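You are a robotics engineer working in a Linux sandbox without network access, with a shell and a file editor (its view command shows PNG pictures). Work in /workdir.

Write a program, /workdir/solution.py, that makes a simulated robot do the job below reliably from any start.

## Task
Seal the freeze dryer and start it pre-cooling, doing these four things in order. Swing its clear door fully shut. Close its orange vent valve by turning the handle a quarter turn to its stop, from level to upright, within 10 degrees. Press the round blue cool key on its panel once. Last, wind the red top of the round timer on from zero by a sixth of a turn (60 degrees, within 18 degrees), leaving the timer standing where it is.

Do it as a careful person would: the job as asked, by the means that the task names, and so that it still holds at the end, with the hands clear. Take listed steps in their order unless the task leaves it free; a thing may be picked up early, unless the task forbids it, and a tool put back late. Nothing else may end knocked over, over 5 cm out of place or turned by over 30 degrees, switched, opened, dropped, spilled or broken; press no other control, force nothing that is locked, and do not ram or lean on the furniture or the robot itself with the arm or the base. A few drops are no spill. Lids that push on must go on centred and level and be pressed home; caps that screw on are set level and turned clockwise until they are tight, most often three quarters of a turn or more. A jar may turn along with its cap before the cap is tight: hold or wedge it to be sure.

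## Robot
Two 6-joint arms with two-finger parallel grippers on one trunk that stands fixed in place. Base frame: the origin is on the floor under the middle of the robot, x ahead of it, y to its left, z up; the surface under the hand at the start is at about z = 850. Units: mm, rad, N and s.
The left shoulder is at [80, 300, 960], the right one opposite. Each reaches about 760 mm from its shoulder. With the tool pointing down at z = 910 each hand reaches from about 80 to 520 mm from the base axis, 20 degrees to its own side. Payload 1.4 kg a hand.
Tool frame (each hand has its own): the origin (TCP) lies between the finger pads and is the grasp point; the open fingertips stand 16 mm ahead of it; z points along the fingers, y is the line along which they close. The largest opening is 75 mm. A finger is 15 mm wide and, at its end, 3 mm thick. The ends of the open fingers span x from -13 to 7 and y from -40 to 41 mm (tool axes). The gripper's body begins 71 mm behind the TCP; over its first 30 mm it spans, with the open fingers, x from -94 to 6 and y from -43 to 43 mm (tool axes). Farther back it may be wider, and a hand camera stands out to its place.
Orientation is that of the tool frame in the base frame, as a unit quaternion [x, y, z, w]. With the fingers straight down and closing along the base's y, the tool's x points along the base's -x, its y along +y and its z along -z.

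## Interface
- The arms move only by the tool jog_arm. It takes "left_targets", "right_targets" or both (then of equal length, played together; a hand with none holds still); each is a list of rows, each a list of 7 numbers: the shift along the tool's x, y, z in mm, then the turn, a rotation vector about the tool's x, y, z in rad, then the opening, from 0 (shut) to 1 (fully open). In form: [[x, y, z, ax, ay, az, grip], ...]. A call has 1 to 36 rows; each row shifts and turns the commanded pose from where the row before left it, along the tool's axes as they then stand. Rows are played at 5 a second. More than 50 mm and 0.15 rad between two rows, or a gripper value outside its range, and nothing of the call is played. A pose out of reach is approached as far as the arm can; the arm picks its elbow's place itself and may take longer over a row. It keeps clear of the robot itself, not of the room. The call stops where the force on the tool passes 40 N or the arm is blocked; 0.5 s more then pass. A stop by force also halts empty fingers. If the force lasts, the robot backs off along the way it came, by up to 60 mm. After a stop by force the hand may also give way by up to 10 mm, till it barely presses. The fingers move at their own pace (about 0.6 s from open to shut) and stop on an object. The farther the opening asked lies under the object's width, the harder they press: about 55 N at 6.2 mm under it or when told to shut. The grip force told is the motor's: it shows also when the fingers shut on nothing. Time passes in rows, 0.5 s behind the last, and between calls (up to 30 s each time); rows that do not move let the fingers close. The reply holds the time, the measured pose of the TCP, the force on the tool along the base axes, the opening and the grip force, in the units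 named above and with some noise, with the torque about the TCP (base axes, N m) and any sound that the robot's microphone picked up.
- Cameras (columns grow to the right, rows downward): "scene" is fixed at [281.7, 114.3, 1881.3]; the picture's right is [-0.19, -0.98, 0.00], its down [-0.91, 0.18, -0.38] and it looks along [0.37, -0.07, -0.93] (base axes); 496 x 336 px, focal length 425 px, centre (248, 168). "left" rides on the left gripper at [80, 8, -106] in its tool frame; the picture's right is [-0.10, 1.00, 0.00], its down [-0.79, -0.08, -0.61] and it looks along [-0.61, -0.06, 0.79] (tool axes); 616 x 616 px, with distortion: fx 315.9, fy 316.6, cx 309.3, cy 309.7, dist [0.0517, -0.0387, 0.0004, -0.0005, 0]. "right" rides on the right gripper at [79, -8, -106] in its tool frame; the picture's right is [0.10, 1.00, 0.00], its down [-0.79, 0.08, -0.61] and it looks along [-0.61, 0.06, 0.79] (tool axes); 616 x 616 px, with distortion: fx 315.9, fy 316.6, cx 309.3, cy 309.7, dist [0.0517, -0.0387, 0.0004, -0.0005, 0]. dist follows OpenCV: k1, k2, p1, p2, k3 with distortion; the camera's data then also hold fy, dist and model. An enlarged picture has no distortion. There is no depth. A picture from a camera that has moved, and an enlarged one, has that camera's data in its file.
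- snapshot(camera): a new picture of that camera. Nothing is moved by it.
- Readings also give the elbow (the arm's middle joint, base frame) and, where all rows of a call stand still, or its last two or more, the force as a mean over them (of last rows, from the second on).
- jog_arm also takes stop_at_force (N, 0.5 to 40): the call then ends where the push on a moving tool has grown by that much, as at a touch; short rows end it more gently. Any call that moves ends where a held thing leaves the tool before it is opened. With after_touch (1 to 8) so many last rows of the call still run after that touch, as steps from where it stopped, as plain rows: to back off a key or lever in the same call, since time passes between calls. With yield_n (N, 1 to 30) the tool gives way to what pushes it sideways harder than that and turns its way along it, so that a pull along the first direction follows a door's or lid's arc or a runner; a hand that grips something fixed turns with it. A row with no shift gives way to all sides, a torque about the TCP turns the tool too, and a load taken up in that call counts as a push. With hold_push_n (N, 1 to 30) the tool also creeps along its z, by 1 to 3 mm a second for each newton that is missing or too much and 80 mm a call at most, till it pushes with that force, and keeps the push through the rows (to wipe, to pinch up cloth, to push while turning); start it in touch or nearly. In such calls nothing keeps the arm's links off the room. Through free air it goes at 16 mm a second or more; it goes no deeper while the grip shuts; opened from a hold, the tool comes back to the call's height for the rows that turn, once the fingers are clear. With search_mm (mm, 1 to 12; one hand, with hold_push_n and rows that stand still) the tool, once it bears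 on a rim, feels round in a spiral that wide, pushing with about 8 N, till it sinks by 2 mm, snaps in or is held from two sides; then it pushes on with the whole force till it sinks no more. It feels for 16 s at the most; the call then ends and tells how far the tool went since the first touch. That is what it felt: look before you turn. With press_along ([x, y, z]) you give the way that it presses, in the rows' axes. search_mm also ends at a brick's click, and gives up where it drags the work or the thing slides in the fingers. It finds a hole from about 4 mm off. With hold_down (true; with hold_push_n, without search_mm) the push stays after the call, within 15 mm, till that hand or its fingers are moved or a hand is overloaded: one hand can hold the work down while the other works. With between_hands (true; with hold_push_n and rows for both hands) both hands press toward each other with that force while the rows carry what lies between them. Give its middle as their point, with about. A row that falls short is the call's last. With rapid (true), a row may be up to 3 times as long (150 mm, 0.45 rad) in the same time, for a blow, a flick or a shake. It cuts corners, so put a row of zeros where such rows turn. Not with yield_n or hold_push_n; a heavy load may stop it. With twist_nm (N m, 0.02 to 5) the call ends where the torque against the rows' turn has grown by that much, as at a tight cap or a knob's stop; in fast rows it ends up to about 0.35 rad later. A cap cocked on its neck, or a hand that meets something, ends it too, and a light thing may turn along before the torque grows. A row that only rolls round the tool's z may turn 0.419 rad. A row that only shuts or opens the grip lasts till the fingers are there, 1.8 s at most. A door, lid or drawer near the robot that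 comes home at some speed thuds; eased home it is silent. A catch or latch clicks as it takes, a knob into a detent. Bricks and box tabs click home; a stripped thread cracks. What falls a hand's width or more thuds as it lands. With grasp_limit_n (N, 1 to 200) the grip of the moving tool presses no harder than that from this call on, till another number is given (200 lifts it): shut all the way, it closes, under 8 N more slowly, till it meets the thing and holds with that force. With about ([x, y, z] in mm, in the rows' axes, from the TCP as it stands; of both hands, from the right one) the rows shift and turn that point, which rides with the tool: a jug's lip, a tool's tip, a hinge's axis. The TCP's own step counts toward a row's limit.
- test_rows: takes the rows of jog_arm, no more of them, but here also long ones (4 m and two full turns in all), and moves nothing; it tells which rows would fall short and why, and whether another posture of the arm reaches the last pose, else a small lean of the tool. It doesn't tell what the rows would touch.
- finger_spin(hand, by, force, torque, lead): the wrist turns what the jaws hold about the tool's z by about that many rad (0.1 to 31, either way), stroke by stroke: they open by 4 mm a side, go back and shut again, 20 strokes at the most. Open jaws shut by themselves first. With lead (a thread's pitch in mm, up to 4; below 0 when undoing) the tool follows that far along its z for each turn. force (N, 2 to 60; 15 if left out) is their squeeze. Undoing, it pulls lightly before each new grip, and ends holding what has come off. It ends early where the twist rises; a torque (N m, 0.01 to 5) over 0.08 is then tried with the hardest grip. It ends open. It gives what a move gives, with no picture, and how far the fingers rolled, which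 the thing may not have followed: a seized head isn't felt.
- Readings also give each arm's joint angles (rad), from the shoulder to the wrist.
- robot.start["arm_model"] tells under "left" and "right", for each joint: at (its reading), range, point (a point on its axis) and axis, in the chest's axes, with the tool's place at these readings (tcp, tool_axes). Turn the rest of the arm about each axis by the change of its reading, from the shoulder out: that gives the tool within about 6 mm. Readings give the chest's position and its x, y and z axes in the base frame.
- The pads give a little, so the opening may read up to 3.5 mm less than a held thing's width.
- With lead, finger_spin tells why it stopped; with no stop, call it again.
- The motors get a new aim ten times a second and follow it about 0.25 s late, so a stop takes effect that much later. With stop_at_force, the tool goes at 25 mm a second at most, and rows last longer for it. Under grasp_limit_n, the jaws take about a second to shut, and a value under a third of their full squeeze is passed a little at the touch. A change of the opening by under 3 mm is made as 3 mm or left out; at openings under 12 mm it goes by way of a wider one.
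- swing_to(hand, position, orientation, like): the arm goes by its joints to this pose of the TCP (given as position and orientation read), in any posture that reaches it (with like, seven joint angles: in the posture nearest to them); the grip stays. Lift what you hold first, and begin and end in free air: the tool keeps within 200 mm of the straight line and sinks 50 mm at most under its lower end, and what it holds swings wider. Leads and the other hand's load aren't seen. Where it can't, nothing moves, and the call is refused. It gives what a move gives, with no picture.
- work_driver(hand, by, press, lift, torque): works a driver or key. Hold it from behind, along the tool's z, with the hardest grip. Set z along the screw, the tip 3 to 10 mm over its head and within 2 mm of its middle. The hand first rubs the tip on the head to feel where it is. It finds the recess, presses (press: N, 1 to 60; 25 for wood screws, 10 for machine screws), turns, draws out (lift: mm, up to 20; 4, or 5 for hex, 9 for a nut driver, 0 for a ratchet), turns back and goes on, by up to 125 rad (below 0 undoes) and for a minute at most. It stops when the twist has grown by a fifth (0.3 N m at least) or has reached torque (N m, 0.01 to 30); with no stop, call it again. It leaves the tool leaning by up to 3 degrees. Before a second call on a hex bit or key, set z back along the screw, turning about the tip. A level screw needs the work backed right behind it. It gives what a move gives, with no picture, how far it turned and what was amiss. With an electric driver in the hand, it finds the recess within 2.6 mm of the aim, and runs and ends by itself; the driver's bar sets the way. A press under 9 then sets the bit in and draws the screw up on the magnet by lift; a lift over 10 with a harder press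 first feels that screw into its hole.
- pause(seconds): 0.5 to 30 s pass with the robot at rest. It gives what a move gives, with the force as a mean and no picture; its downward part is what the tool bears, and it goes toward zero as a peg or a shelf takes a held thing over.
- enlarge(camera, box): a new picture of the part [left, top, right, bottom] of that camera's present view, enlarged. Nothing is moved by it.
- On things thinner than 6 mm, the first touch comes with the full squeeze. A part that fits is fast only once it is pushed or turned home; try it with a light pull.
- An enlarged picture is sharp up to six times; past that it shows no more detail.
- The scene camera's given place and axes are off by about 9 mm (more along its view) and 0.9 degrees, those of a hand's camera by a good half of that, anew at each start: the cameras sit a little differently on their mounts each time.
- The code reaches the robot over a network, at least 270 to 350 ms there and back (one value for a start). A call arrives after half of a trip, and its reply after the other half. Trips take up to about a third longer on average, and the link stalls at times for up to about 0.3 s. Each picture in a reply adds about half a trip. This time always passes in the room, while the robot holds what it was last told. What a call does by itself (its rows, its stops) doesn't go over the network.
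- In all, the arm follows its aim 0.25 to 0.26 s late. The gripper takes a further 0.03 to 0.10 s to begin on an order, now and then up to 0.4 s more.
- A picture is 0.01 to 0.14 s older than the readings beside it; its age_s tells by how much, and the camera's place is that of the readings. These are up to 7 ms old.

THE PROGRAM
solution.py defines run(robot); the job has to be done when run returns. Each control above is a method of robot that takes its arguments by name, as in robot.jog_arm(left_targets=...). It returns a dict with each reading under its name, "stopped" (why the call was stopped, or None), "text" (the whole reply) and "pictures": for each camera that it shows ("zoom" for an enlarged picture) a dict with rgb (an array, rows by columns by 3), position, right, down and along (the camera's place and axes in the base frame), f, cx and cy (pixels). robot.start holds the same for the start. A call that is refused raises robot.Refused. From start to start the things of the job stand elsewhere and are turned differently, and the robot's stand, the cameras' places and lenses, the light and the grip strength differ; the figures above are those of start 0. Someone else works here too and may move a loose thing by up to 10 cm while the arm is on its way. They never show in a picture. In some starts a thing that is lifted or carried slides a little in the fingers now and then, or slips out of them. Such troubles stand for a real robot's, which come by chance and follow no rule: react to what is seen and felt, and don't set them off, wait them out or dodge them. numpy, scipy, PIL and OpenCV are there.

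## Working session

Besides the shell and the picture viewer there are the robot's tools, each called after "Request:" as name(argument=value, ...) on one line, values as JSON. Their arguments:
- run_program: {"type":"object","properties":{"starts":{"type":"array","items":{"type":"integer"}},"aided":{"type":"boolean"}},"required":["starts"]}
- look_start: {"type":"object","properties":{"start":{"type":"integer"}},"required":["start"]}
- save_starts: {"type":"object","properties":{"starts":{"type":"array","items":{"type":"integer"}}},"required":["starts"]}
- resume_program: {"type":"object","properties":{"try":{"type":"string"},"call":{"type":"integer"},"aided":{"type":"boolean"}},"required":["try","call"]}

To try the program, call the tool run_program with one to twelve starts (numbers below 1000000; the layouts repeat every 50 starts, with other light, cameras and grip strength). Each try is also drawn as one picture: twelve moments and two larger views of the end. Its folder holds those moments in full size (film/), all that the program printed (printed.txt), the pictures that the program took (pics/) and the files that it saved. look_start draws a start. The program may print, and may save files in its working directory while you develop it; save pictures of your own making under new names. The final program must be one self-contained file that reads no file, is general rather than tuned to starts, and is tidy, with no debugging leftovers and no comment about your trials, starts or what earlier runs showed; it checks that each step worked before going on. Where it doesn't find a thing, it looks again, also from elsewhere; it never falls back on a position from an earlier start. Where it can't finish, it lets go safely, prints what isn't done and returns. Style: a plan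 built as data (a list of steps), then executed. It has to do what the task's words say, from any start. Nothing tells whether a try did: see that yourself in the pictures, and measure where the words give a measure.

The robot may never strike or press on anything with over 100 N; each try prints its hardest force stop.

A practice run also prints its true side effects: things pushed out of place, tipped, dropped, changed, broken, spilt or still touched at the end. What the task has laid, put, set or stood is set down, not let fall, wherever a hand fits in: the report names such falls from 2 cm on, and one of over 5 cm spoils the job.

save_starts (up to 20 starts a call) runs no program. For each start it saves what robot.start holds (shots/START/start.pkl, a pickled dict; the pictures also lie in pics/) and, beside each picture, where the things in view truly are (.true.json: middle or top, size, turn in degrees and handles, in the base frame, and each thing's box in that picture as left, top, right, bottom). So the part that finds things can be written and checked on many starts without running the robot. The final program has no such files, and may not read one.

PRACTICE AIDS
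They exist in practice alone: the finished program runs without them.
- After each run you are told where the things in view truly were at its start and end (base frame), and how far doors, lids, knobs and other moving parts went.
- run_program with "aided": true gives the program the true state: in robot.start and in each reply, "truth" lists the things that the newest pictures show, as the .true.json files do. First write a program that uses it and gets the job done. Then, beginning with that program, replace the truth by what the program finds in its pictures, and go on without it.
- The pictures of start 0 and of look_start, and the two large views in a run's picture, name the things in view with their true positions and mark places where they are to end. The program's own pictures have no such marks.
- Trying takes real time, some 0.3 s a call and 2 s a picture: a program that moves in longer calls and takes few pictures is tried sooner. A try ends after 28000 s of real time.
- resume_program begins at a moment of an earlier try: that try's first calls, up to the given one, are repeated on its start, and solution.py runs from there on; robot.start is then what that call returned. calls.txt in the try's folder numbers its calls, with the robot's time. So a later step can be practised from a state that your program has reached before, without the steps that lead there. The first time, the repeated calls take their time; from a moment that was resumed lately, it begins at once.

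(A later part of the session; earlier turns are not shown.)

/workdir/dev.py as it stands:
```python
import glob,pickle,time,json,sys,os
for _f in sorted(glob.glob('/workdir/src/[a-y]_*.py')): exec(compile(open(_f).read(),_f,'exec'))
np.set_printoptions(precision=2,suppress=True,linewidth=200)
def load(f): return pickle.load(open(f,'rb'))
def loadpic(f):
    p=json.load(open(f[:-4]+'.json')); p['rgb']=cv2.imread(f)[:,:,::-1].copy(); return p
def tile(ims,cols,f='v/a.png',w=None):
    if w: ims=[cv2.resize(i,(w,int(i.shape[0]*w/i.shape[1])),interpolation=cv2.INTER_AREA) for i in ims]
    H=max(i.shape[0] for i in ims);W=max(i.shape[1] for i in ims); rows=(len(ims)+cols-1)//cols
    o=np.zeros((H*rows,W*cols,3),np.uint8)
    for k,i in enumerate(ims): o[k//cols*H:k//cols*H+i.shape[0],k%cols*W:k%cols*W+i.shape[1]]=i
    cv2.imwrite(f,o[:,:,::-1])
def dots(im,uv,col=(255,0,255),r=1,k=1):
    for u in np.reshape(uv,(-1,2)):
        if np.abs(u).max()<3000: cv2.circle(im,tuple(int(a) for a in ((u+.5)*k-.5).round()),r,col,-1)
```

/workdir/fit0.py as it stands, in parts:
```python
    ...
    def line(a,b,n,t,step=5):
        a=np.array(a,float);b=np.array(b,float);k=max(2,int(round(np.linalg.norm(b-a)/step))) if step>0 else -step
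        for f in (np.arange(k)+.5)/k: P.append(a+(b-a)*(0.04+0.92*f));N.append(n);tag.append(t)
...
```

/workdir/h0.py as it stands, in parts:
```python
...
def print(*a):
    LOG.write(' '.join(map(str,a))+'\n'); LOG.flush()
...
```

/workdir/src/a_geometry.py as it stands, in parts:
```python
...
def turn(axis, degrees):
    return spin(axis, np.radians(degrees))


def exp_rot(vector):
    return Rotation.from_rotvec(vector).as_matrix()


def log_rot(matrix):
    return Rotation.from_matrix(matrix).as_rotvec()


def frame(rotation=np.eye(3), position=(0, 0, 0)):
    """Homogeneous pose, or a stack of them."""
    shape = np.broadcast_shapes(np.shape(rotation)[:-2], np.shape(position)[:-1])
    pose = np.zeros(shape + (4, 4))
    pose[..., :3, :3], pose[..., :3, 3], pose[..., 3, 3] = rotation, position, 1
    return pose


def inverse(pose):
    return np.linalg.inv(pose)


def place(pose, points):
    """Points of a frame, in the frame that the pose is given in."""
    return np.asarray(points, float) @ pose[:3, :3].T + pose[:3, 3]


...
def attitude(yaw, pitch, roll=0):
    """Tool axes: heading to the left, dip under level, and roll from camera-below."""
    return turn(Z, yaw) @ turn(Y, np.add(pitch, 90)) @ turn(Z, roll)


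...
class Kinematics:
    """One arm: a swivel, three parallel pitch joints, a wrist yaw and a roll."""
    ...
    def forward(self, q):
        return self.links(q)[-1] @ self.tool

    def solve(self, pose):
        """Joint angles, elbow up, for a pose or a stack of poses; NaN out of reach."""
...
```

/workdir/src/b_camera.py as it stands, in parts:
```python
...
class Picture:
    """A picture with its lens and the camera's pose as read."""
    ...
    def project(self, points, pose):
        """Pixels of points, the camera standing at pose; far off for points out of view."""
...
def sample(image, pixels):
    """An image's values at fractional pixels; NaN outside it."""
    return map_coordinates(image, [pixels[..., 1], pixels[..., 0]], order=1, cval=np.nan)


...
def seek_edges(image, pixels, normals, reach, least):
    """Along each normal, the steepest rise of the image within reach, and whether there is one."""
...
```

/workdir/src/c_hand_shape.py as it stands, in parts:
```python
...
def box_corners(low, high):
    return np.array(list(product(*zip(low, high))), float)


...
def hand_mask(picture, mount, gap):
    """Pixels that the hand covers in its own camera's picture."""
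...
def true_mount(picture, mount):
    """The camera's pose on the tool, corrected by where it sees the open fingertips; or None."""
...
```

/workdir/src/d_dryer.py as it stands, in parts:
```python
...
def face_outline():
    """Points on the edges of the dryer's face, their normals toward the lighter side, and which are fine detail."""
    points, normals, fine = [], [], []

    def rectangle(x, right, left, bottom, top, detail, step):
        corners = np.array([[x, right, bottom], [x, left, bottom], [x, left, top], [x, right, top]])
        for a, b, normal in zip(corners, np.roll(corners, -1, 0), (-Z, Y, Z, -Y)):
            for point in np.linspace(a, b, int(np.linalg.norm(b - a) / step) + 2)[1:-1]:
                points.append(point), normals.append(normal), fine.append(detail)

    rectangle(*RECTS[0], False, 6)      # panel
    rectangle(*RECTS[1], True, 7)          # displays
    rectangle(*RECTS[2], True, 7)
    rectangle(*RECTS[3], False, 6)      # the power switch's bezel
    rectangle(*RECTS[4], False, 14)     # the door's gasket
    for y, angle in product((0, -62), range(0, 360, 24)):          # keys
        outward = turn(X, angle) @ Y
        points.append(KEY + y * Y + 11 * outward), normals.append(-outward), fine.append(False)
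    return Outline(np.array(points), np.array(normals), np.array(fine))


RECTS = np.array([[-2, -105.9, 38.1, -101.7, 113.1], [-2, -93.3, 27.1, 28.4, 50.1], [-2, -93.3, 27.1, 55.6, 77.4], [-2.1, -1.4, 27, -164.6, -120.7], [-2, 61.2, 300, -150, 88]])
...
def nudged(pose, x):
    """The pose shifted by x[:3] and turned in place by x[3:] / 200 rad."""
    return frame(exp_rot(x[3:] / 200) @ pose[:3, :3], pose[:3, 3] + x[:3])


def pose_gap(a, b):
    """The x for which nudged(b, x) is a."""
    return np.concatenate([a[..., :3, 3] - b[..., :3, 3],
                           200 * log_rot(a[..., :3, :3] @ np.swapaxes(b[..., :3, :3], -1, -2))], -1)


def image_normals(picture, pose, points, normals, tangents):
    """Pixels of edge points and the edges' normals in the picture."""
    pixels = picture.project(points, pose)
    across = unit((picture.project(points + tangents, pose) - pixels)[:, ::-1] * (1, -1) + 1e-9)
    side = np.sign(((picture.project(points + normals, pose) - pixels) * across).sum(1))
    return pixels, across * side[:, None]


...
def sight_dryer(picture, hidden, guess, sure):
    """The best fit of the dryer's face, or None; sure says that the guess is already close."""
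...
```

Request:
resume_program(try="runs/005_start0", call=5)

```text
start 0: the program ran to its end; ended at 27 s after 19 calls; force stops 0; side effects: none; picture: runs/007_start0/film.png
truly, at the start (base frame, mm): freeze dryer door middle [700.0, 179.0, 1030.0], turned to 40.0 degrees (shut 0.0, open 115.0); vent valve middle [775.0, -100.0, 928.0], turned to 90.0 degrees (shut 0.0, open 90.0); cool key middle [796.0, -32.0, 1062.0], slid to -0.0 (shut 0.0, open 2.0); dial middle [657.0, 19.0, 898.0], turned to 0.0 degrees (shut 0.0, open 355.0); kitchen timer middle [657.0, 19.0, 867.0], turned -146.0 degrees; left cupboard door middle [429.0, 264.0, 460.0], turned to 0.0 degrees (shut 0.0, open 108.0)
truly, at the end (base frame, mm): freeze dryer door middle [700.0, 179.0, 1030.0], turned to 40.0 degrees (shut 0.0, open 115.0); vent valve middle [775.0, -100.0, 928.0], turned to 90.0 degrees (shut 0.0, open 90.0); cool key middle [796.0, -32.0, 1062.0], slid to -0.0 (shut 0.0, open 2.0); dial middle [657.0, 19.0, 898.0], turned to 0.0 degrees (shut 0.0, open 355.0); vacuum key middle [796.0, -94.0, 1062.0], slid to -0.0 (shut 0.0, open 2.0); freeze dryer power switch middle [793.0, -20.0, 920.0], turned to -11.0 degrees (shut 11.0, open -11.0); kitchen timer middle [657.0, 19.0, 867.0], turned -146.0 degrees; empty glass vial middle [930.0, -236.0, 874.0], turned -90.0 degrees; empty glass vial middle [930.0, -270.0, 874.0], turned -90.0 degrees; empty glass vial middle [930.0, -304.0, 874.0], turned -90.0 degrees; empty glass vial middle [970.0, -236.0, 874.0], turned -90.0 degrees; empty vial tray middle [950.0, -270.0, 861.0], turned -90.0 degrees; empty glass vial middle [970.0, -270.0, 874.0], turned -90.0 degrees; empty glass vial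 middle [970.0, -304.0, 874.0], turned -90.0 degrees; left cupboard door middle [429.0, 264.0, 460.0], turned to 0.0 degrees (shut 0.0, open 108.0)
truly, parts that move: freeze dryer door turns from 0 (shut) to 115 (open) degrees: 40 at the start, 40 to 40 on the way, 40 at the end; vent valve turns from 0 (shut) to 90 (open) degrees: 90 at the start, 90 to 90 on the way, 90 at the end; cool key slides from 0 (shut) to 2 (open) mm: -0 at the start, -0 to -0 on the way, -0 at the end; dial turns from 0 (shut) to 355 (open) degrees: 0 at the start, 0 to 0 on the way, 0 at the end; left cupboard door turns from 0 (shut) to 108 (open) degrees: 0 at the start, 0 to 0 on the way, 0 at the end; vacuum key slides from 0 (shut) to 2 (open) mm: -0 at the start, -0 to -0 on the way, -0 at the end; freeze dryer power switch turns from 11 (shut) to -11 (open) degrees: -11 at the start, -11 to -11 on the way, -11 at the end
```

```bash
cd /workdir; cat > an4.py <<'E'
exec(open('dev.py').read())
run,s,x=sys.argv[1],int(sys.argv[2]),float(sys.argv[3])
st=load(f'shots/{s}/start.pkl'); k=Kinematics(st,'right'); p0=Picture(st['pictures']['right']); M0=inverse(k.tool)@p0.read; M=true_mount(p0,M0); D=frame(position=[x,-32,1062])
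for f in sorted(glob.glob(f'runs/{run}/s[0-9]*.pkl')):
    pic=Picture(load(f)['pic']); hid=hand_mask(pic,M,75)
    sg=sight_dryer(pic,hid,inverse(D)@pic.read,False); T=pic.read@inverse(M0)
    e=pose_gap(D@sg.camera@inverse(M),T)
    print(f[-7:-4],T[:3,3],k.solve(T).round(3),e[:3].round(1),np.degrees(e[3:]/200).round(1),sg.hits)
E
python3 an4.py 007_start0 0 800; cat runs/007_start0/log.txt | cut -c1-600; cat runs/007_start0/calls.txt | tr '\n' ';'
```

```text
s00 [ 659.38 -150.29 1087.13] [ 0.2   0.71  0.76  0.6   1.37 -0.12] [-30.8   1.2 -34.6] [-3.4 -1.5  0.9] 236
s01 [ 659.16 -150.27 1076.4 ] [ 0.2   0.73  0.76  0.62  1.37 -0.12] [-26.8   1.4 -25.6] [-3.2 -2.1  1.2] 238
s02 [ 659.17 -150.27 1076.23] [ 0.2   0.73  0.76  0.62  1.37 -0.12] [-22.4   5.2  -2.6] [-2.8 -4.8  0.2] 235
s03 [ 659.74 -150.31 1079.61] [ 0.2   0.73  0.75  0.62  1.37 -0.12] [-17.8   6.3  19.3] [-2.2 -7.4  0.1] 238
s04 [ 659.85 -150.32 1079.72] [ 0.2   0.73  0.75  0.62  1.37 -0.12] [-16.5   4.9  20.6] [-1.9 -7.8  0.6] 239
s05 [ 659.85 -150.32 1079.73] [ 0.2   0.73  0.75  0.62  1.37 -0.12] [-17.7   6.4  21.1] [-2.1 -7.7  0.1] 234
s06 [ 659.84 -150.32 1079.75] [ 0.2   0.73  0.75  0.62  1.37 -0.12] [-16.7   5.1  20.8] [-2.  -7.8  0.5] 241
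s07 [ 659.84 -150.32 1079.76] [ 0.2   0.73  0.75  0.62  1.37 -0.12] [-17.6   6.3  21.3] [-2.1 -7.7  0.1] 232
s08 [ 660.03 -150.42 1080.05] [ 0.2   0.73  0.75  0.62  1.37 -0.12] [-17.3   6.2  21.4] [-2.1 -7.7  0.1] 237
s09 [ 627.84 -157.93 1059.83] [ 0.2   0.56  1.07  0.51  1.36 -0.12] [-16.2   7.1  15.2] [-2.4 -6.8  0.3] 245
s10 [ 628.4  -158.09 1062.74] [ 0.19  0.56  1.07  0.51  1.36 -0.12] [-14.3   7.5  22.1] [-2.2 -7.7  0.2] 246
s11 [ 656.91 -150.51 1083.26] [ 0.2   0.74  0.72  0.66  1.36 -0.12] [-14.9   5.8  28.3] [-1.9 -8.5 -0. ] 228
s12 [ 656.33 -150.87 1079.81] [ 0.2   0.74  0.73  0.66  1.36 -0.12] [-15.7   6.   21.6] [-2.2 -7.6  0. ] 236
dict_keys(['stopped', 'text', 'time', 'left_position', 'left_orientation', 'left_ft_force', 'left_moment', 'left_finger_gap', 'left_gripper_force', 'left_joint angles', 'left_elbow', 'right_position', 'right_orientation', 'right_ft_force', 'right_moment', 'right_finger_gap', 'right_gripper_force', 'right_joint angles', 'right_elbow', "right joints allow a turn about the tool's z of", 'chest position', 'chest axes', 'stops so far', 'pictures', 'arm_model'])
 r p [ 630.  -157.5 1065.7] err [  0.    2.5 -14.3] [-0.2  1.6  0. ] F [3.2, 1.3, -0.1] M [0.0, -0.05, -0.05] gap 75.0  ['stops so far: 1'] 19.7
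 r p [ 655.9 -151.  1075.9] err [-4.1 -1.  -4.1] [-0.3  1.5  0.1] F [-1.2, 0.3, -0.4] M [0.02, 0.02, -0.04] gap 75.0  ['stops so far: 1'] 23.9
1 1.6 s jog_arm;2 6.0 s jog_arm;3 6.3 s snapshot;4 6.9 s enlarge;5 9.3 s jog_arm;6 9.7 s snapshot;7 10.2 s snapshot;8 10.7 s snapshot;9 11.3 s snapshot;10 11.8 s snapshot;11 12.4 s snapshot;12 12.8 s snapshot;13 13.3 s snapshot;14 17.4 s pause;15 17.7 s snapshot;16 18.2 s snapshot;17 19.7 s jog_arm;18 20.1 s snapshot;19 22.2 s pause;20 22.5 s snapshot;21 23.9 s jog_arm;22 24.3 s snapshot;23 26.3 s pause;24 26.6 s snapshot;
```

```bash
cd /workdir; cat > ba3.py <<'E'
exec(open('dev.py').read())
B=[(T,f) for T,f in load('ba2.pkl') if not any(k in f for k in('/p1','/p2','/p3'))]
pics=[];Ts=[];hids=[]
for T,f in B:
    s=3 if 'start3' in f else 0
    st=load(f'shots/{s}/start.pkl'); k=Kinematics(st,'right'); p0=Picture(st['pictures']['right']); M=true_mount(p0,inverse(k.tool)@p0.read)
    pic=Picture(load(f)['pic']); pics.append(pic); Ts.append(T); hids.append(hand_mask(pic,M,75))
R=RECTS.copy(); R[4]=[-3,61.2,296,-149,85]; kx=-8
def model(R,kx):
    P=[];N=[]
    for (x,r,l,b,t),(ny,nz) in zip(R,((24,36),(16,3),(16,3),(4,7),(24,24))):
        c=np.array([[x,r,b],[x,l,b],[x,l,t],[x,r,t]])
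        for a,bb,n,k in zip(c,np.roll(c,-1,0),(-Z,Y,Z,-Y),(ny,nz,ny,nz)):
            P+=list(np.linspace(a,bb,k+2)[1:-1]); N+=[n]*k
    for y,an in product((0,-62),range(0,360,24)):
        o=turn(X,an)@Y; P.append(np.array([kx,y,0])+11*o); N.append(-o)
    return np.array(P),np.array(N)
for it,reach in enumerate((6,4,3,2,2)):
    P,N=model(R,kx); obs=[]
    for pic,T,h in zip(pics,Ts,hids):
        px,n=image_normals(pic,T,P,N,np.cross(N,X)); e,ok=seek_edges(pic.light,px,n,reach,0.07); ok&=sample(h.astype(np.float32),px)==0; obs.append((e,n,ok))
    def un(x):
        R2=R+x[:25].reshape(5,5); R2[0,0]=-2; R2[2,:3]=R2[1,:3]; return R2,kx+x[25]
    def f(x):
        R2,k2=un(x); P=model(R2,k2)[0]
        return np.concatenate([((p.project(P[ok],nudged(T,x[26+6*i:][:6]))-e[ok])*n[ok]).sum(1) for i,(p,T,(e,n,ok)) in enumerate(zip(pics,Ts,obs))]+[x[:26]*.05,[5*(R2[3,3:].mean()+142),5*(R2[3,1:3].mean()-12)]])
    r=least_squares(f,np.zeros(26+6*len(pics)),loss='cauchy',f_scale=.5,max_nfev=8)
    R,kx=un(r.x); Ts=[nudged(T,r.x[26+6*i:][:6]) for i,T in enumerate(Ts)]
print(R,kx,np.median(np.abs(r.fun)))
pickle.dump([(T,f) for T,(_,f) in zip(Ts,B)],open('ba3.pkl','wb'))
for T,(_,f),p in zip(Ts,B,pics):
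    W=frame(position=[750 if 'start3' in f else 800,-32,1062])@T; e=pose_gap(W,p.read); print(f[-12:-4].rjust(10),e[:3].round(1),np.degrees(e[3:]/200).round(1))
E
time python3 ba3.py
```

```text
[[  -2.   -105.78   37.95 -101.88  112.97]
 [  -4.26  -93.47   25.87   28.03   49.47]
 [  -4.26  -93.47   25.87   55.06   76.59]
 [  -2.56   -1.36   26.75 -164.54 -120.76]
 [  -1.67   61.12  307.83 -149.97   84.88]] -8.118274916766916 0.0994038956019865
  tart0/d1 [ 2.2  5.8 13. ] [-1.2 -8.7  0.3]
  tart0/d2 [-8.2  5.4  7.8] [ 0.1 -6.5 -0.2]
  tart0/d3 [-3.1  2.3  8.5] [-0.9 -7.5  0.5]
  00_first [-3.1 -0.8 12.3] [-1.1 -7.4 -0. ]
  0/s03_up [-3.7  0.1 11.2] [-1.1 -7.5 -0.1]
  s05_down [-3.3 -0.5 13.6] [-1.1 -7.3  0.1]
  /s07_fwd [-4.1  1.1 12.9] [-1.3 -7.3  0.1]
  s09_back [-3.1 -0.3 12.5] [-0.9 -7.4  0.1]
  s11_left [-3.7  0.7 12.3] [-0.6 -7.2  0.1]
  13_right [-2.9 -0.5 12.9] [-1.7 -7.4  0.1]
  0/s15_pu [-5.8 -2.5 19.1] [-1.1 -7.1 -0.7]
  0/s17_pd [-2.1  1.6  5.5] [-1.1 -7.5  0.8]
  0/s19_yl [-0.1  3.2 13.5] [-1.2 -8.2  0.2]
  0/s21_yr [-7.2 -2.  11.6] [-0.9 -6.4  0.1]
  3_roll45 [-9.1 -1.  10. ] [-1.5 -7.4 -0.9]
  4_roll90 [-20.    4.9   5. ] [-1.6 -7.4 -1.5]
  _roll-45 [-13.1   2.1  25.5] [-0.7 -6.8 -0.5]
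  _roll-90 [-26.6   7.7  27.7] [-0.6 -6.3 -0.9]
  00_first [-0.1  5.8  4.1] [-1.1 -0.9 -1.2]
  3/s03_up [-1.   6.3  3.1] [-1.  -1.  -1.3]
  s05_down [0.1 6.1 4.8] [-1.2 -0.7 -1.2]
  /s07_fwd [-1.1  8.8  3.8] [-1.1 -0.7 -1.1]
  s09_back [-0.   5.8  3.8] [-1.2 -0.9 -1.1]
  s11_left [-0.7  6.7  3.5] [-1.2 -0.9 -1.1]
  3/s15_pu [-0.9  5.7  6.2] [-0.8 -0.5 -1.4]
  3/s17_pd [-0.5  8.3  1.3] [-1.4 -1.1 -0.7]
  3/s19_yl [-1.4  9.4  4.2] [-1.  -0.8 -1.1]
  3/s21_yr [0.2 4.4 4.3] [-1.3 -0.8 -1.1]
  3_roll45 [0.6 4.2 4.7] [-0.9 -0.3 -1.4]
  4_roll90 [1.5 1.9 1.9] [-0.8 -0.2 -1.3]
  _roll-45 [-4.   8.1  3.7] [-0.8 -0.5 -1.2]
  _roll-90 [-6.8  9.3  0.9] [-0.7 -0.5 -1.3]
real	0m28.934s
user	0m36.102s
sys	0m0.487s
```

```bash
cd /workdir; cat > an5.py <<'E'
exec(open('dev.py').read())
B={f:T for T,f in load('ba3.pkl')}
def boxedges(lo,hi,T=np.eye(4),n=40):
    c=box_corners(lo,hi); P=[]
    for i in range(8):
        for j in range(i):
            if (c[i]!=c[j]).sum()==1: P+=list(np.linspace(c[i],c[j],n))
    return place(T,P)
def circ(c,r,z,n=48): a=np.linspace(0,2*np.pi,n,endpoint=False); return np.c_[c[0]+r*np.cos(a),c[1]+r*np.sin(a),np.full(n,z)]
def crop(f,P,k,pad=12,sz=460):
    pic=Picture(load(f)['pic']); uv=pic.project(P,B[f]); lo=np.clip(uv.min(0)-pad,0,600).astype(int); hi=np.clip(uv.max(0)+pad,20,616).astype(int)
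    k=sz/max(hi-lo); im=cv2.resize(pic.rgb[lo[1]:hi[1],lo[0]:hi[0]],None,fx=k,fy=k,interpolation=cv2.INTER_CUBIC); dots(im,uv-lo,(0,255,0),1,k); return im
V=boxedges((-37,-93,-140),(-17,-43,-128),n=8)
H=frame(turn(Z,-40),HINGE); Dr=np.vstack([boxedges((-8,-264,-135),(8,6,135),H,25),place(H,np.linspace([-44,-245,-50],[-44,-245,50],8))])
c=[657-800,19+32]; Tm=np.vstack([circ(c,31,z-1062,24) for z in (850,884,900)]+[circ(c,25,912-1062,24)])
ims=[crop(f,V,4) for f in ('runs/006_start3/s17_pd.pkl','runs/006_start3/s24_roll90.pkl','runs/006_start3/s26_roll-90.pkl','runs/006_start3/s05_down.pkl')]
ims+=[crop(f,Dr,2) for f in ('runs/005_start0/d1.pkl','runs/006_start0/s19_yl.pkl','runs/006_start0/s09_back.pkl')]
ims+=[crop('runs/006_start0/s17_pd.pkl',Tm,4)]
tile(ims,4)
E
python3 an5.py
```

```text
(no output)
```

View /workdir/v/a.png

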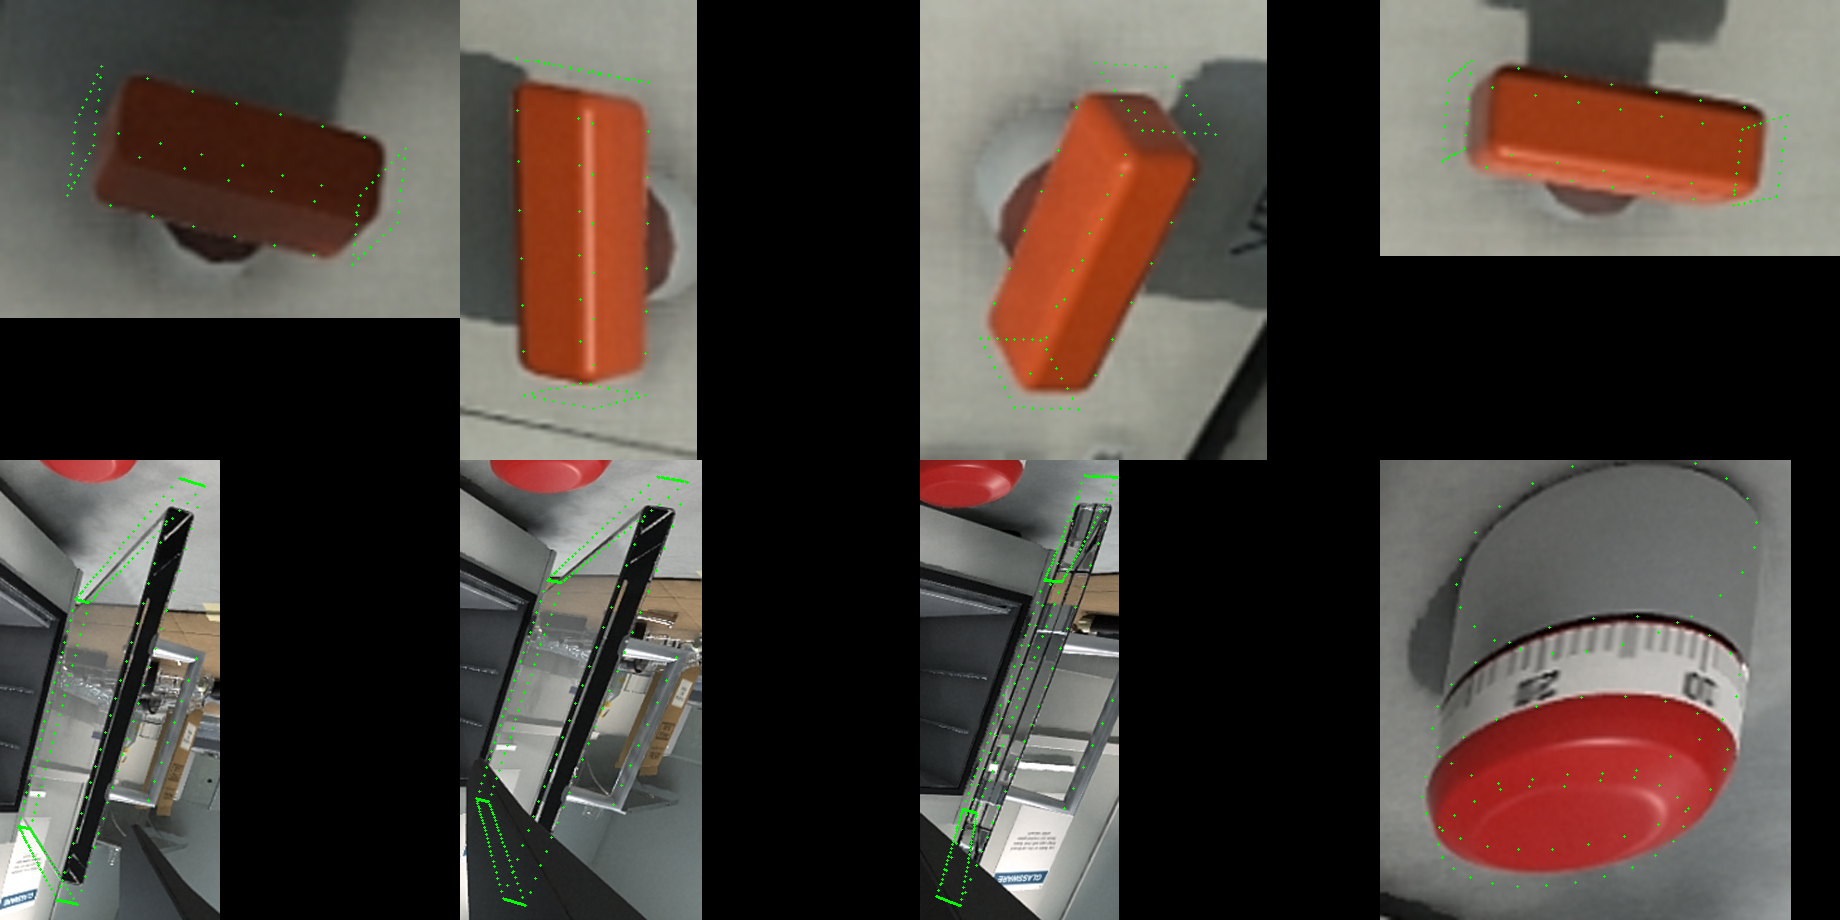

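```bash
cd /workdir; python3 - <<'E'
import re
s=open('src/d_dryer.py').read()
s=s.replace("""    rectangle(*RECTS[0], False, 6)      # panel
    rectangle(*RECTS[1], True, 7)          # displays
    rectangle(*RECTS[2], True, 7)
    rectangle(*RECTS[3], False, 6)      # the power switch's bezel
    rectangle(*RECTS[4], False, 14)     # the door's gasket
""","""    rectangle(-2.0, -105.8, 38.0, -101.9, 113.0, False, 6)         # panel
    rectangle(-4.3, -93.5, 25.9, 28.0, 49.5, True, 7)              # displays
    rectangle(-4.3, -93.5, 25.9, 55.1, 76.6, True, 7)
    rectangle(-2.6, -1.4, 26.8, -164.5, -120.8, False, 6)          # the power switch's bezel
    rectangle(-1.7, 61.1, 307.8, -150.0, 84.9, False, 16)          # the door's gasket
""")
s=re.sub(r"RECTS = .*\n","",s)
open('src/d_dryer.py','w').write(s)
E
cat > an6.py <<'E'
exec(open('dev.py').read())
for run,s,x in (('006_start0',0,800),('006_start3',3,750)):
    st=load(f'shots/{s}/start.pkl'); k=Kinematics(st,'right'); p0=Picture(st['pictures']['right']); M0=inverse(k.tool)@p0.read; M=true_mount(p0,M0); D=frame(position=[x,-32,1062])
    Q=[];S=[];F=[]
    for f in sorted(glob.glob(f'runs/{run}/s[0-9]*.pkl')):
        pic=Picture(load(f)['pic']); sg=sight_dryer(pic,hand_mask(pic,M,75),inverse(D)@pic.read,False)
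        if sg: Q.append(k.solve(pic.read@inverse(M0))); S.append(sg); F.append(f)
    Q=np.array(Q); C=np.array([g.camera for g in S]); W=np.array([g.weight for g in S])
    for name,idx in (('all',range(len(Q))),('few',[0,len(Q)-3,len(Q)-1]),('one',[0])):
      idx=list(idx)
      def err(p):
        Dp=frame(turn(Z,p[9]),p[6:9]); Mp=frame(exp_rot(np.radians(p[10:13])),p[13:16]); Mp=frame(position=16*Z)@Mp@frame(position=-16*Z)@M
        return pose_gap(inverse(Dp)@k.forward(Q+np.radians(p[:6]))@Mp,C)
      def f(p): return np.r_[np.einsum('nij,nj->ni',W[idx],err(p)[idx]).ravel(),p[:6]/3,(p[8]-1062)/2,p[10:13]/0.5,p[13:16]/1]
      r=least_squares(f,np.r_[np.zeros(6),x,-32,1062,0,np.zeros(6)]); e=err(r.x)
      print(run,name,r.x.round(2),'rms',np.sqrt((e**2).mean(0)).round(2),'max',np.abs(e).max(0).round(1))
E
python3 an6.py
```

```text
006_start0 all [   0.     -1.21    1.26   -6.56    1.71   -3.39  827.14  -40.98 1061.39   -0.21   -0.54   -0.31   -0.22    1.61    0.65    0.43] rms [0.52 0.83 0.55 0.25 0.29 0.29] max [1.1 1.5 1.3 0.5 0.7 0.7]
006_start0 few [   0.     -1.72    1.84   -6.66    1.28   -3.45  823.8   -38.43 1062.11    0.22   -0.53   -0.19   -0.19    1.07    0.48    0.03] rms [0.59 0.98 1.   0.35 0.56 0.31] max [1.3 2.  2.4 0.7 1.1 0.8]
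006_start0 one [   0.      0.61   -1.22   -5.88    1.3    -3.38  834.55  -37.11 1062.47   -0.32    0.05   -0.29   -0.1     0.11    0.01    0.04] rms [0.59 1.56 0.77 0.45 0.75 0.65] max [1.7 4.1 2.8 1.4 2.2 2.2]
006_start3 all [  -0.     -0.46    0.42   -0.23    1.97   -0.3   756.51  -41.57 1061.83   -0.52    0.07   -0.06   -0.04    0.26    0.16   -0.01] rms [0.46 0.82 0.45 0.19 0.38 0.31] max [0.9 1.5 1.2 0.5 0.8 0.7]
006_start3 few [  -0.     -0.66    0.63   -0.22    1.61   -0.37  754.84  -39.54 1061.96   -0.15    0.1     0.01   -0.03    0.06    0.08   -0.09] rms [0.46 0.88 0.66 0.22 0.59 0.33] max [0.8 2.  1.8 0.4 1.3 0.7]
006_start3 one [  -0.     -0.06   -0.11   -0.25    0.45   -0.99  754.26  -31.21 1062.01    1.3     0.01   -0.01   -0.03    0.      0.      0.  ] rms [0.58 1.4  0.69 0.58 0.71 0.56] max [1.8 4.1 2.  1.4 1.6 1. ]
```

```bash
cd /workdir; cat >> an6.py <<'E'
    for name,sd,sx,st_ in (('truthD',30,0.01,1e3),('free',30,1e3,1e3),('home',6,1e3,5)):
      idx=list(range(len(Q)))
      def g(p): return np.r_[np.einsum('nij,nj->ni',W[idx],err(p)[idx]).ravel(),p[:6]/sd,(p[8]-1062)/2,p[10:13]/0.5,p[13:16]/1,(p[6:8]-[x,-32])/sx,p[9]/sx,(k.forward(k.at+np.radians(p[:6]))-k.tool)[:3,3]/st_]
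      r=least_squares(g,np.r_[np.zeros(6),x,-32,1062,0,np.zeros(6)]); e=err(r.x)
      print(run,name,round(r.cost,1),r.x.round(2),'rms',np.sqrt((e**2).mean(0)).round(2),'home',(k.forward(k.at+np.radians(r.x[:6]))-k.tool)[:3,3])
E
python3 an6.py | grep -E "truthD|free|home"
```

```text
006_start0 truthD 114.2 [   1.95   -5.83    6.23   -6.76    3.1    -2.88  800.    -32.   1066.88    0.01   -0.31   -0.4    -0.23    1.38    1.21   -1.71] rms [0.97 1.33 1.86 0.77 0.36 0.48] home [2.08 0.46 6.43]
006_start0 free 26.8 [   0.21   -1.28    1.37   -6.61    1.71   -3.47  825.9   -38.39 1061.34   -0.01   -0.54   -0.31   -0.13    1.6     0.69    0.44] rms [0.53 0.82 0.57 0.25 0.29 0.29] home [22.27 -6.33 -0.73]
006_start0 home 36.0 [   1.19   -2.07    2.24   -6.63    1.71   -3.45  818.03  -26.37 1062.1     1.     -0.55   -0.36   -0.16    1.57    0.62    0.56] rms [0.57 0.76 0.72 0.24 0.28 0.31] home [18.73 -0.12  0.52]
006_start3 truthD 29.9 [   1.08   -1.06    1.06   -0.26    2.45   -0.08  750.    -32.   1062.8     0.      0.1    -0.05   -0.04    0.2     0.22   -0.32] rms [0.54 0.79 0.53 0.37 0.33 0.3 ] home [-3.19 -0.86  2.17]
006_start3 free 25.4 [   0.14   -0.49    0.45   -0.24    1.98   -0.3   755.79  -39.93 1061.85   -0.38    0.06   -0.06   -0.03    0.26    0.16   -0.01] rms [0.46 0.82 0.45 0.19 0.38 0.31] home [-0.82 -5.15  1.11]
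006_start3 home 25.5 [   1.     -0.44    0.41   -0.24    1.98   -0.3   752.    -29.48 1061.76    0.48    0.07   -0.06   -0.03    0.27    0.16   -0.02] rms [0.46 0.82 0.45 0.19 0.38 0.31] home [-0.55 -0.11  1.  ]
```

```bash
cd /workdir; cat > e5.py <<'E'
import pickle
def run(robot):
    k=Kinematics(robot.start,'right'); aim=k.tool; log=[]
    def go(q1,step=0.06):
        nonlocal aim
        q0=k.solve(aim); n=int(np.clip(np.ceil(np.abs(q1-q0).max()/step*1.5)+3,3,36)); s=(1-np.cos(np.pi*np.arange(1,n+1)/n))/2
        rows=[]
        for T in k.forward(q0+(q1-q0)*s[:,None]):
            d=inverse(aim)@T; rows.append([*map(float,d[:3,3]),*map(float,log_rot(d[:3,:3])),1.0]); aim=T
        r=robot.jog_arm(right_targets=rows); r2=robot.pause(seconds=1.0); r3=robot.pause(seconds=1.0)
        log.append((q0,q1,[np.array(x['right_joint angles'])[k.JOINTS] for x in (r,r2,r3)],[x['right_ft_force'] for x in (r,r2,r3)],r['stopped']))
    go(k.solve(frame(attitude(0,70),[400,-300,1000])))
    rng=np.random.default_rng(0)
    for P,p in (([560,-150,1030],20),([700,-130,1000],15)):
        q=k.solve(frame(attitude(15,p),P)); go(q)
        for i in range(22): go(q+rng.normal(size=6)*(0.03 if i%2 else 0.012))
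    pickle.dump(log,open('fr.pkl','wb'))
E
cat src/a_geometry.py e5.py > solution.py
```

```text
(no output)
```

Request:
run_program(starts=[0,12], aided=true)

```text
start 0: the program ran to its end; ended at 271 s after 141 calls; force stops 0; side effects: none; picture: runs/008_start0/film.png
truly, at the start (base frame, mm): freeze dryer door middle [700.0, 179.0, 1030.0], turned to 40.0 degrees (shut 0.0, open 115.0); vent valve middle [775.0, -100.0, 928.0], turned to 90.0 degrees (shut 0.0, open 90.0); cool key middle [796.0, -32.0, 1062.0], slid to -0.0 (shut 0.0, open 2.0); dial middle [657.0, 19.0, 898.0], turned to 0.0 degrees (shut 0.0, open 355.0); kitchen timer middle [657.0, 19.0, 867.0], turned -146.0 degrees; left cupboard door middle [429.0, 264.0, 460.0], turned to 0.0 degrees (shut 0.0, open 108.0)
truly, at the end (base frame, mm): freeze dryer door middle [700.0, 179.0, 1030.0], turned to 40.0 degrees (shut 0.0, open 115.0); vent valve middle [775.0, -100.0, 928.0], turned to 90.0 degrees (shut 0.0, open 90.0); cool key middle [796.0, -32.0, 1062.0], slid to -0.0 (shut 0.0, open 2.0); dial middle [657.0, 19.0, 898.0], turned to 0.0 degrees (shut 0.0, open 355.0); vacuum key middle [796.0, -94.0, 1062.0], slid to -0.0 (shut 0.0, open 2.0); freeze dryer power switch middle [793.0, -20.0, 920.0], turned to -11.0 degrees (shut 11.0, open -11.0); kitchen timer middle [657.0, 19.0, 867.0], turned -146.0 degrees; empty glass vial middle [930.0, -236.0, 874.0], turned -90.0 degrees; empty glass vial middle [930.0, -270.0, 874.0], turned -90.0 degrees; empty glass vial middle [930.0, -304.0, 874.0], turned -90.0 degrees; empty glass vial middle [970.0, -236.0, 874.0], turned -90.0 degrees; empty vial tray middle [950.0, -270.0, 861.0], turned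 -90.0 degrees; empty glass vial middle [970.0, -270.0, 874.0], turned -90.0 degrees; empty glass vial middle [970.0, -304.0, 874.0], turned -90.0 degrees; sponge middle [940.0, -400.0, 866.0]; left cupboard door middle [429.0, 264.0, 460.0], turned to 0.0 degrees (shut 0.0, open 108.0)
truly, parts that move: freeze dryer door turns from 0 (shut) to 115 (open) degrees: 40 at the start, 40 to 40 on the way, 40 at the end; vent valve turns from 0 (shut) to 90 (open) degrees: 90 at the start, 90 to 90 on the way, 90 at the end; cool key slides from 0 (shut) to 2 (open) mm: -0 at the start, -0 to -0 on the way, -0 at the end; dial turns from 0 (shut) to 355 (open) degrees: 0 at the start, 0 to 0 on the way, 0 at the end; left cupboard door turns from 0 (shut) to 108 (open) degrees: 0 at the start, 0 to 0 on the way, 0 at the end; vacuum key slides from 0 (shut) to 2 (open) mm: -0 at the start, -0 to -0 on the way, -0 at the end; freeze dryer power switch turns from 11 (shut) to -11 (open) degrees: -11 at the start, -11 to -11 on the way, -11 at the end

start 12: the program ran to its end; ended at 268 s after 141 calls; force stops 0; side effects: none; picture: runs/008_start12/film.png
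truly, at the start (base frame, mm): freeze dryer door middle [700.0, 179.0, 1030.0], turned to 40.0 degrees (shut 0.0, open 115.0); vent valve middle [775.0, -100.0, 928.0], turned to 90.0 degrees (shut 0.0, open 90.0); cool key middle [796.0, -32.0, 1062.0], slid to -0.0 (shut 0.0, open 2.0); dial middle [542.0, -46.0, 898.0], turned to 0.0 degrees (shut 0.0, open 355.0); kitchen timer middle [542.0, -46.0, 867.0], turned 58.0 degrees; left cupboard door middle [429.0, 264.0, 460.0], turned to 0.0 degrees (shut 0.0, open 108.0); right cupboard door middle [429.0, -164.0, 460.0], turned to 0.0 degrees (shut 0.0, open 108.0)
truly, at the end (base frame, mm): freeze dryer door middle [700.0, 179.0, 1030.0], turned to 40.0 degrees (shut 0.0, open 115.0); vent valve middle [775.0, -100.0, 928.0], turned to 90.0 degrees (shut 0.0, open 90.0); cool key middle [796.0, -32.0, 1062.0], slid to -0.0 (shut 0.0, open 2.0); dial middle [542.0, -46.0, 898.0], turned to 0.0 degrees (shut 0.0, open 355.0); vacuum key middle [796.0, -94.0, 1062.0], slid to -0.0 (shut 0.0, open 2.0); freeze dryer power switch middle [793.0, -20.0, 920.0], turned to -11.0 degrees (shut 11.0, open -11.0); kitchen timer middle [542.0, -46.0, 867.0], turned 58.0 degrees; empty glass vial middle [930.0, -236.0, 874.0], turned -90.0 degrees; empty glass vial middle [930.0, -270.0, 874.0], turned -90.0 degrees; empty glass vial middle [930.0, -304.0, 874.0], turned -90.0 degrees; empty glass vial middle [970.0, -236.0, 874.0], turned -90.0 degrees; empty vial tray middle [950.0, -270.0, 861.0], turned -90.0 degrees; empty glass vial middle [970.0, -270.0, 874.0], turned -90.0 degrees; empty glass vial middle [970.0, -304.0, 874.0], turned -90.0 degrees; sponge middle [940.0, -400.0, 866.0]; left cupboard door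 middle [429.0, 264.0, 460.0], turned to 0.0 degrees (shut 0.0, open 108.0)
truly, parts that move: freeze dryer door turns from 0 (shut) to 115 (open) degrees: 40 at the start, 40 to 40 on the way, 40 at the end; vent valve turns from 0 (shut) to 90 (open) degrees: 90 at the start, 90 to 90 on the way, 90 at the end; cool key slides from 0 (shut) to 2 (open) mm: -0 at the start, -0 to -0 on the way, -0 at the end; dial turns from 0 (shut) to 355 (open) degrees: 0 at the start, 0 to 0 on the way, 0 at the end; left cupboard door turns from 0 (shut) to 108 (open) degrees: 0 at the start, 0 to 0 on the way, 0 at the end; right cupboard door turns from 0 (shut) to 108 (open) degrees: 0 at the start, 0 to 0 on the way, 0 at the end; vacuum key slides from 0 (shut) to 2 (open) mm: -0 at the start, -0 to -0 on the way, -0 at the end; freeze dryer power switch turns from 11 (shut) to -11 (open) degrees: -11 at the start, -11 to -11 on the way, -11 at the end
```

```bash
cd /workdir; python3 - <<'E'
exec(open('dev.py').read())
ims=[]
for run in ('008_start0','008_start12'):
    L=load(f'runs/{run}/fr.pkl')
    dq=np.array([l[1]-l[0] for l in L]); e=np.array([[m-l[1] for m in l[2]] for l in L])
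    print(run,[l[4] for l in L if l[4]])
    for j in range(6):
        o=[]
        for sel in (dq[:,j]>0.025,dq[:,j]<-0.025):
            o.append((1000*e[sel,:,j].mean(0)).round(1)); o.append((1000*e[sel,2,j].std()).round(1))
        print(j,*o)
    row=[]
    for j in range(6):
        im=np.full((240,300,3),255,np.uint8); cv2.line(im,(0,120),(300,120),(200,200,200)); cv2.line(im,(150,0),(150,240),(200,200,200))
        for y in (-.01,.01): cv2.line(im,(0,int(120-y*5000)),(300,int(120-y*5000)),(230,230,230))
        for i in range(len(L)):
            cv2.circle(im,(int(150+np.clip(dq[i,j],-.095,.095)*1500),int(120-e[i,1,j]*5000)),3,(255,0,0) if i<24 else (0,0,255),-1)
        ims.append(im)
tile(ims,6)
E
```

```text
008_start0 []
0 [-4.2 -4.  -3.9] 2.4 [4.4 4.2 4.2] 2.1
1 [-9.  -9.  -8.8] 3.6 [16.9 16.4 16.3] 3.5
2 [-6.1 -6.1 -5.5] 4.2 [7.1 6.9 6.3] 5.2
3 [-7.3 -7.1 -7.1] 4.8 [7.9 8.1 7.9] 6.0
4 [-5.4 -5.6 -5.4] 5.0 [4.8 5.2 5.2] 2.8
5 [-7.2 -7.4 -7.4] 1.9 [6.6 6.6 6.6] 2.3
008_start12 []
0 [-4.8 -4.6 -4.5] 0.9 [3.3 2.7 2.7] 1.3
1 [-8.2 -7.9 -7.8] 1.6 [17.7 17.4 17.4] 3.8
2 [-9.5 -8.8 -8.8] 4.3 [5.3 5.3 5.1] 3.0
3 [-5.8 -5.7 -4.9] 4.1 [10.1 10.  10. ] 3.9
4 [-5.1 -4.9 -4.9] 1.7 [7.  6.8 6.8] 2.6
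5 [-5.2 -5.5 -4.9] 2.1 [6.7 6.7 6.7] 1.9
```

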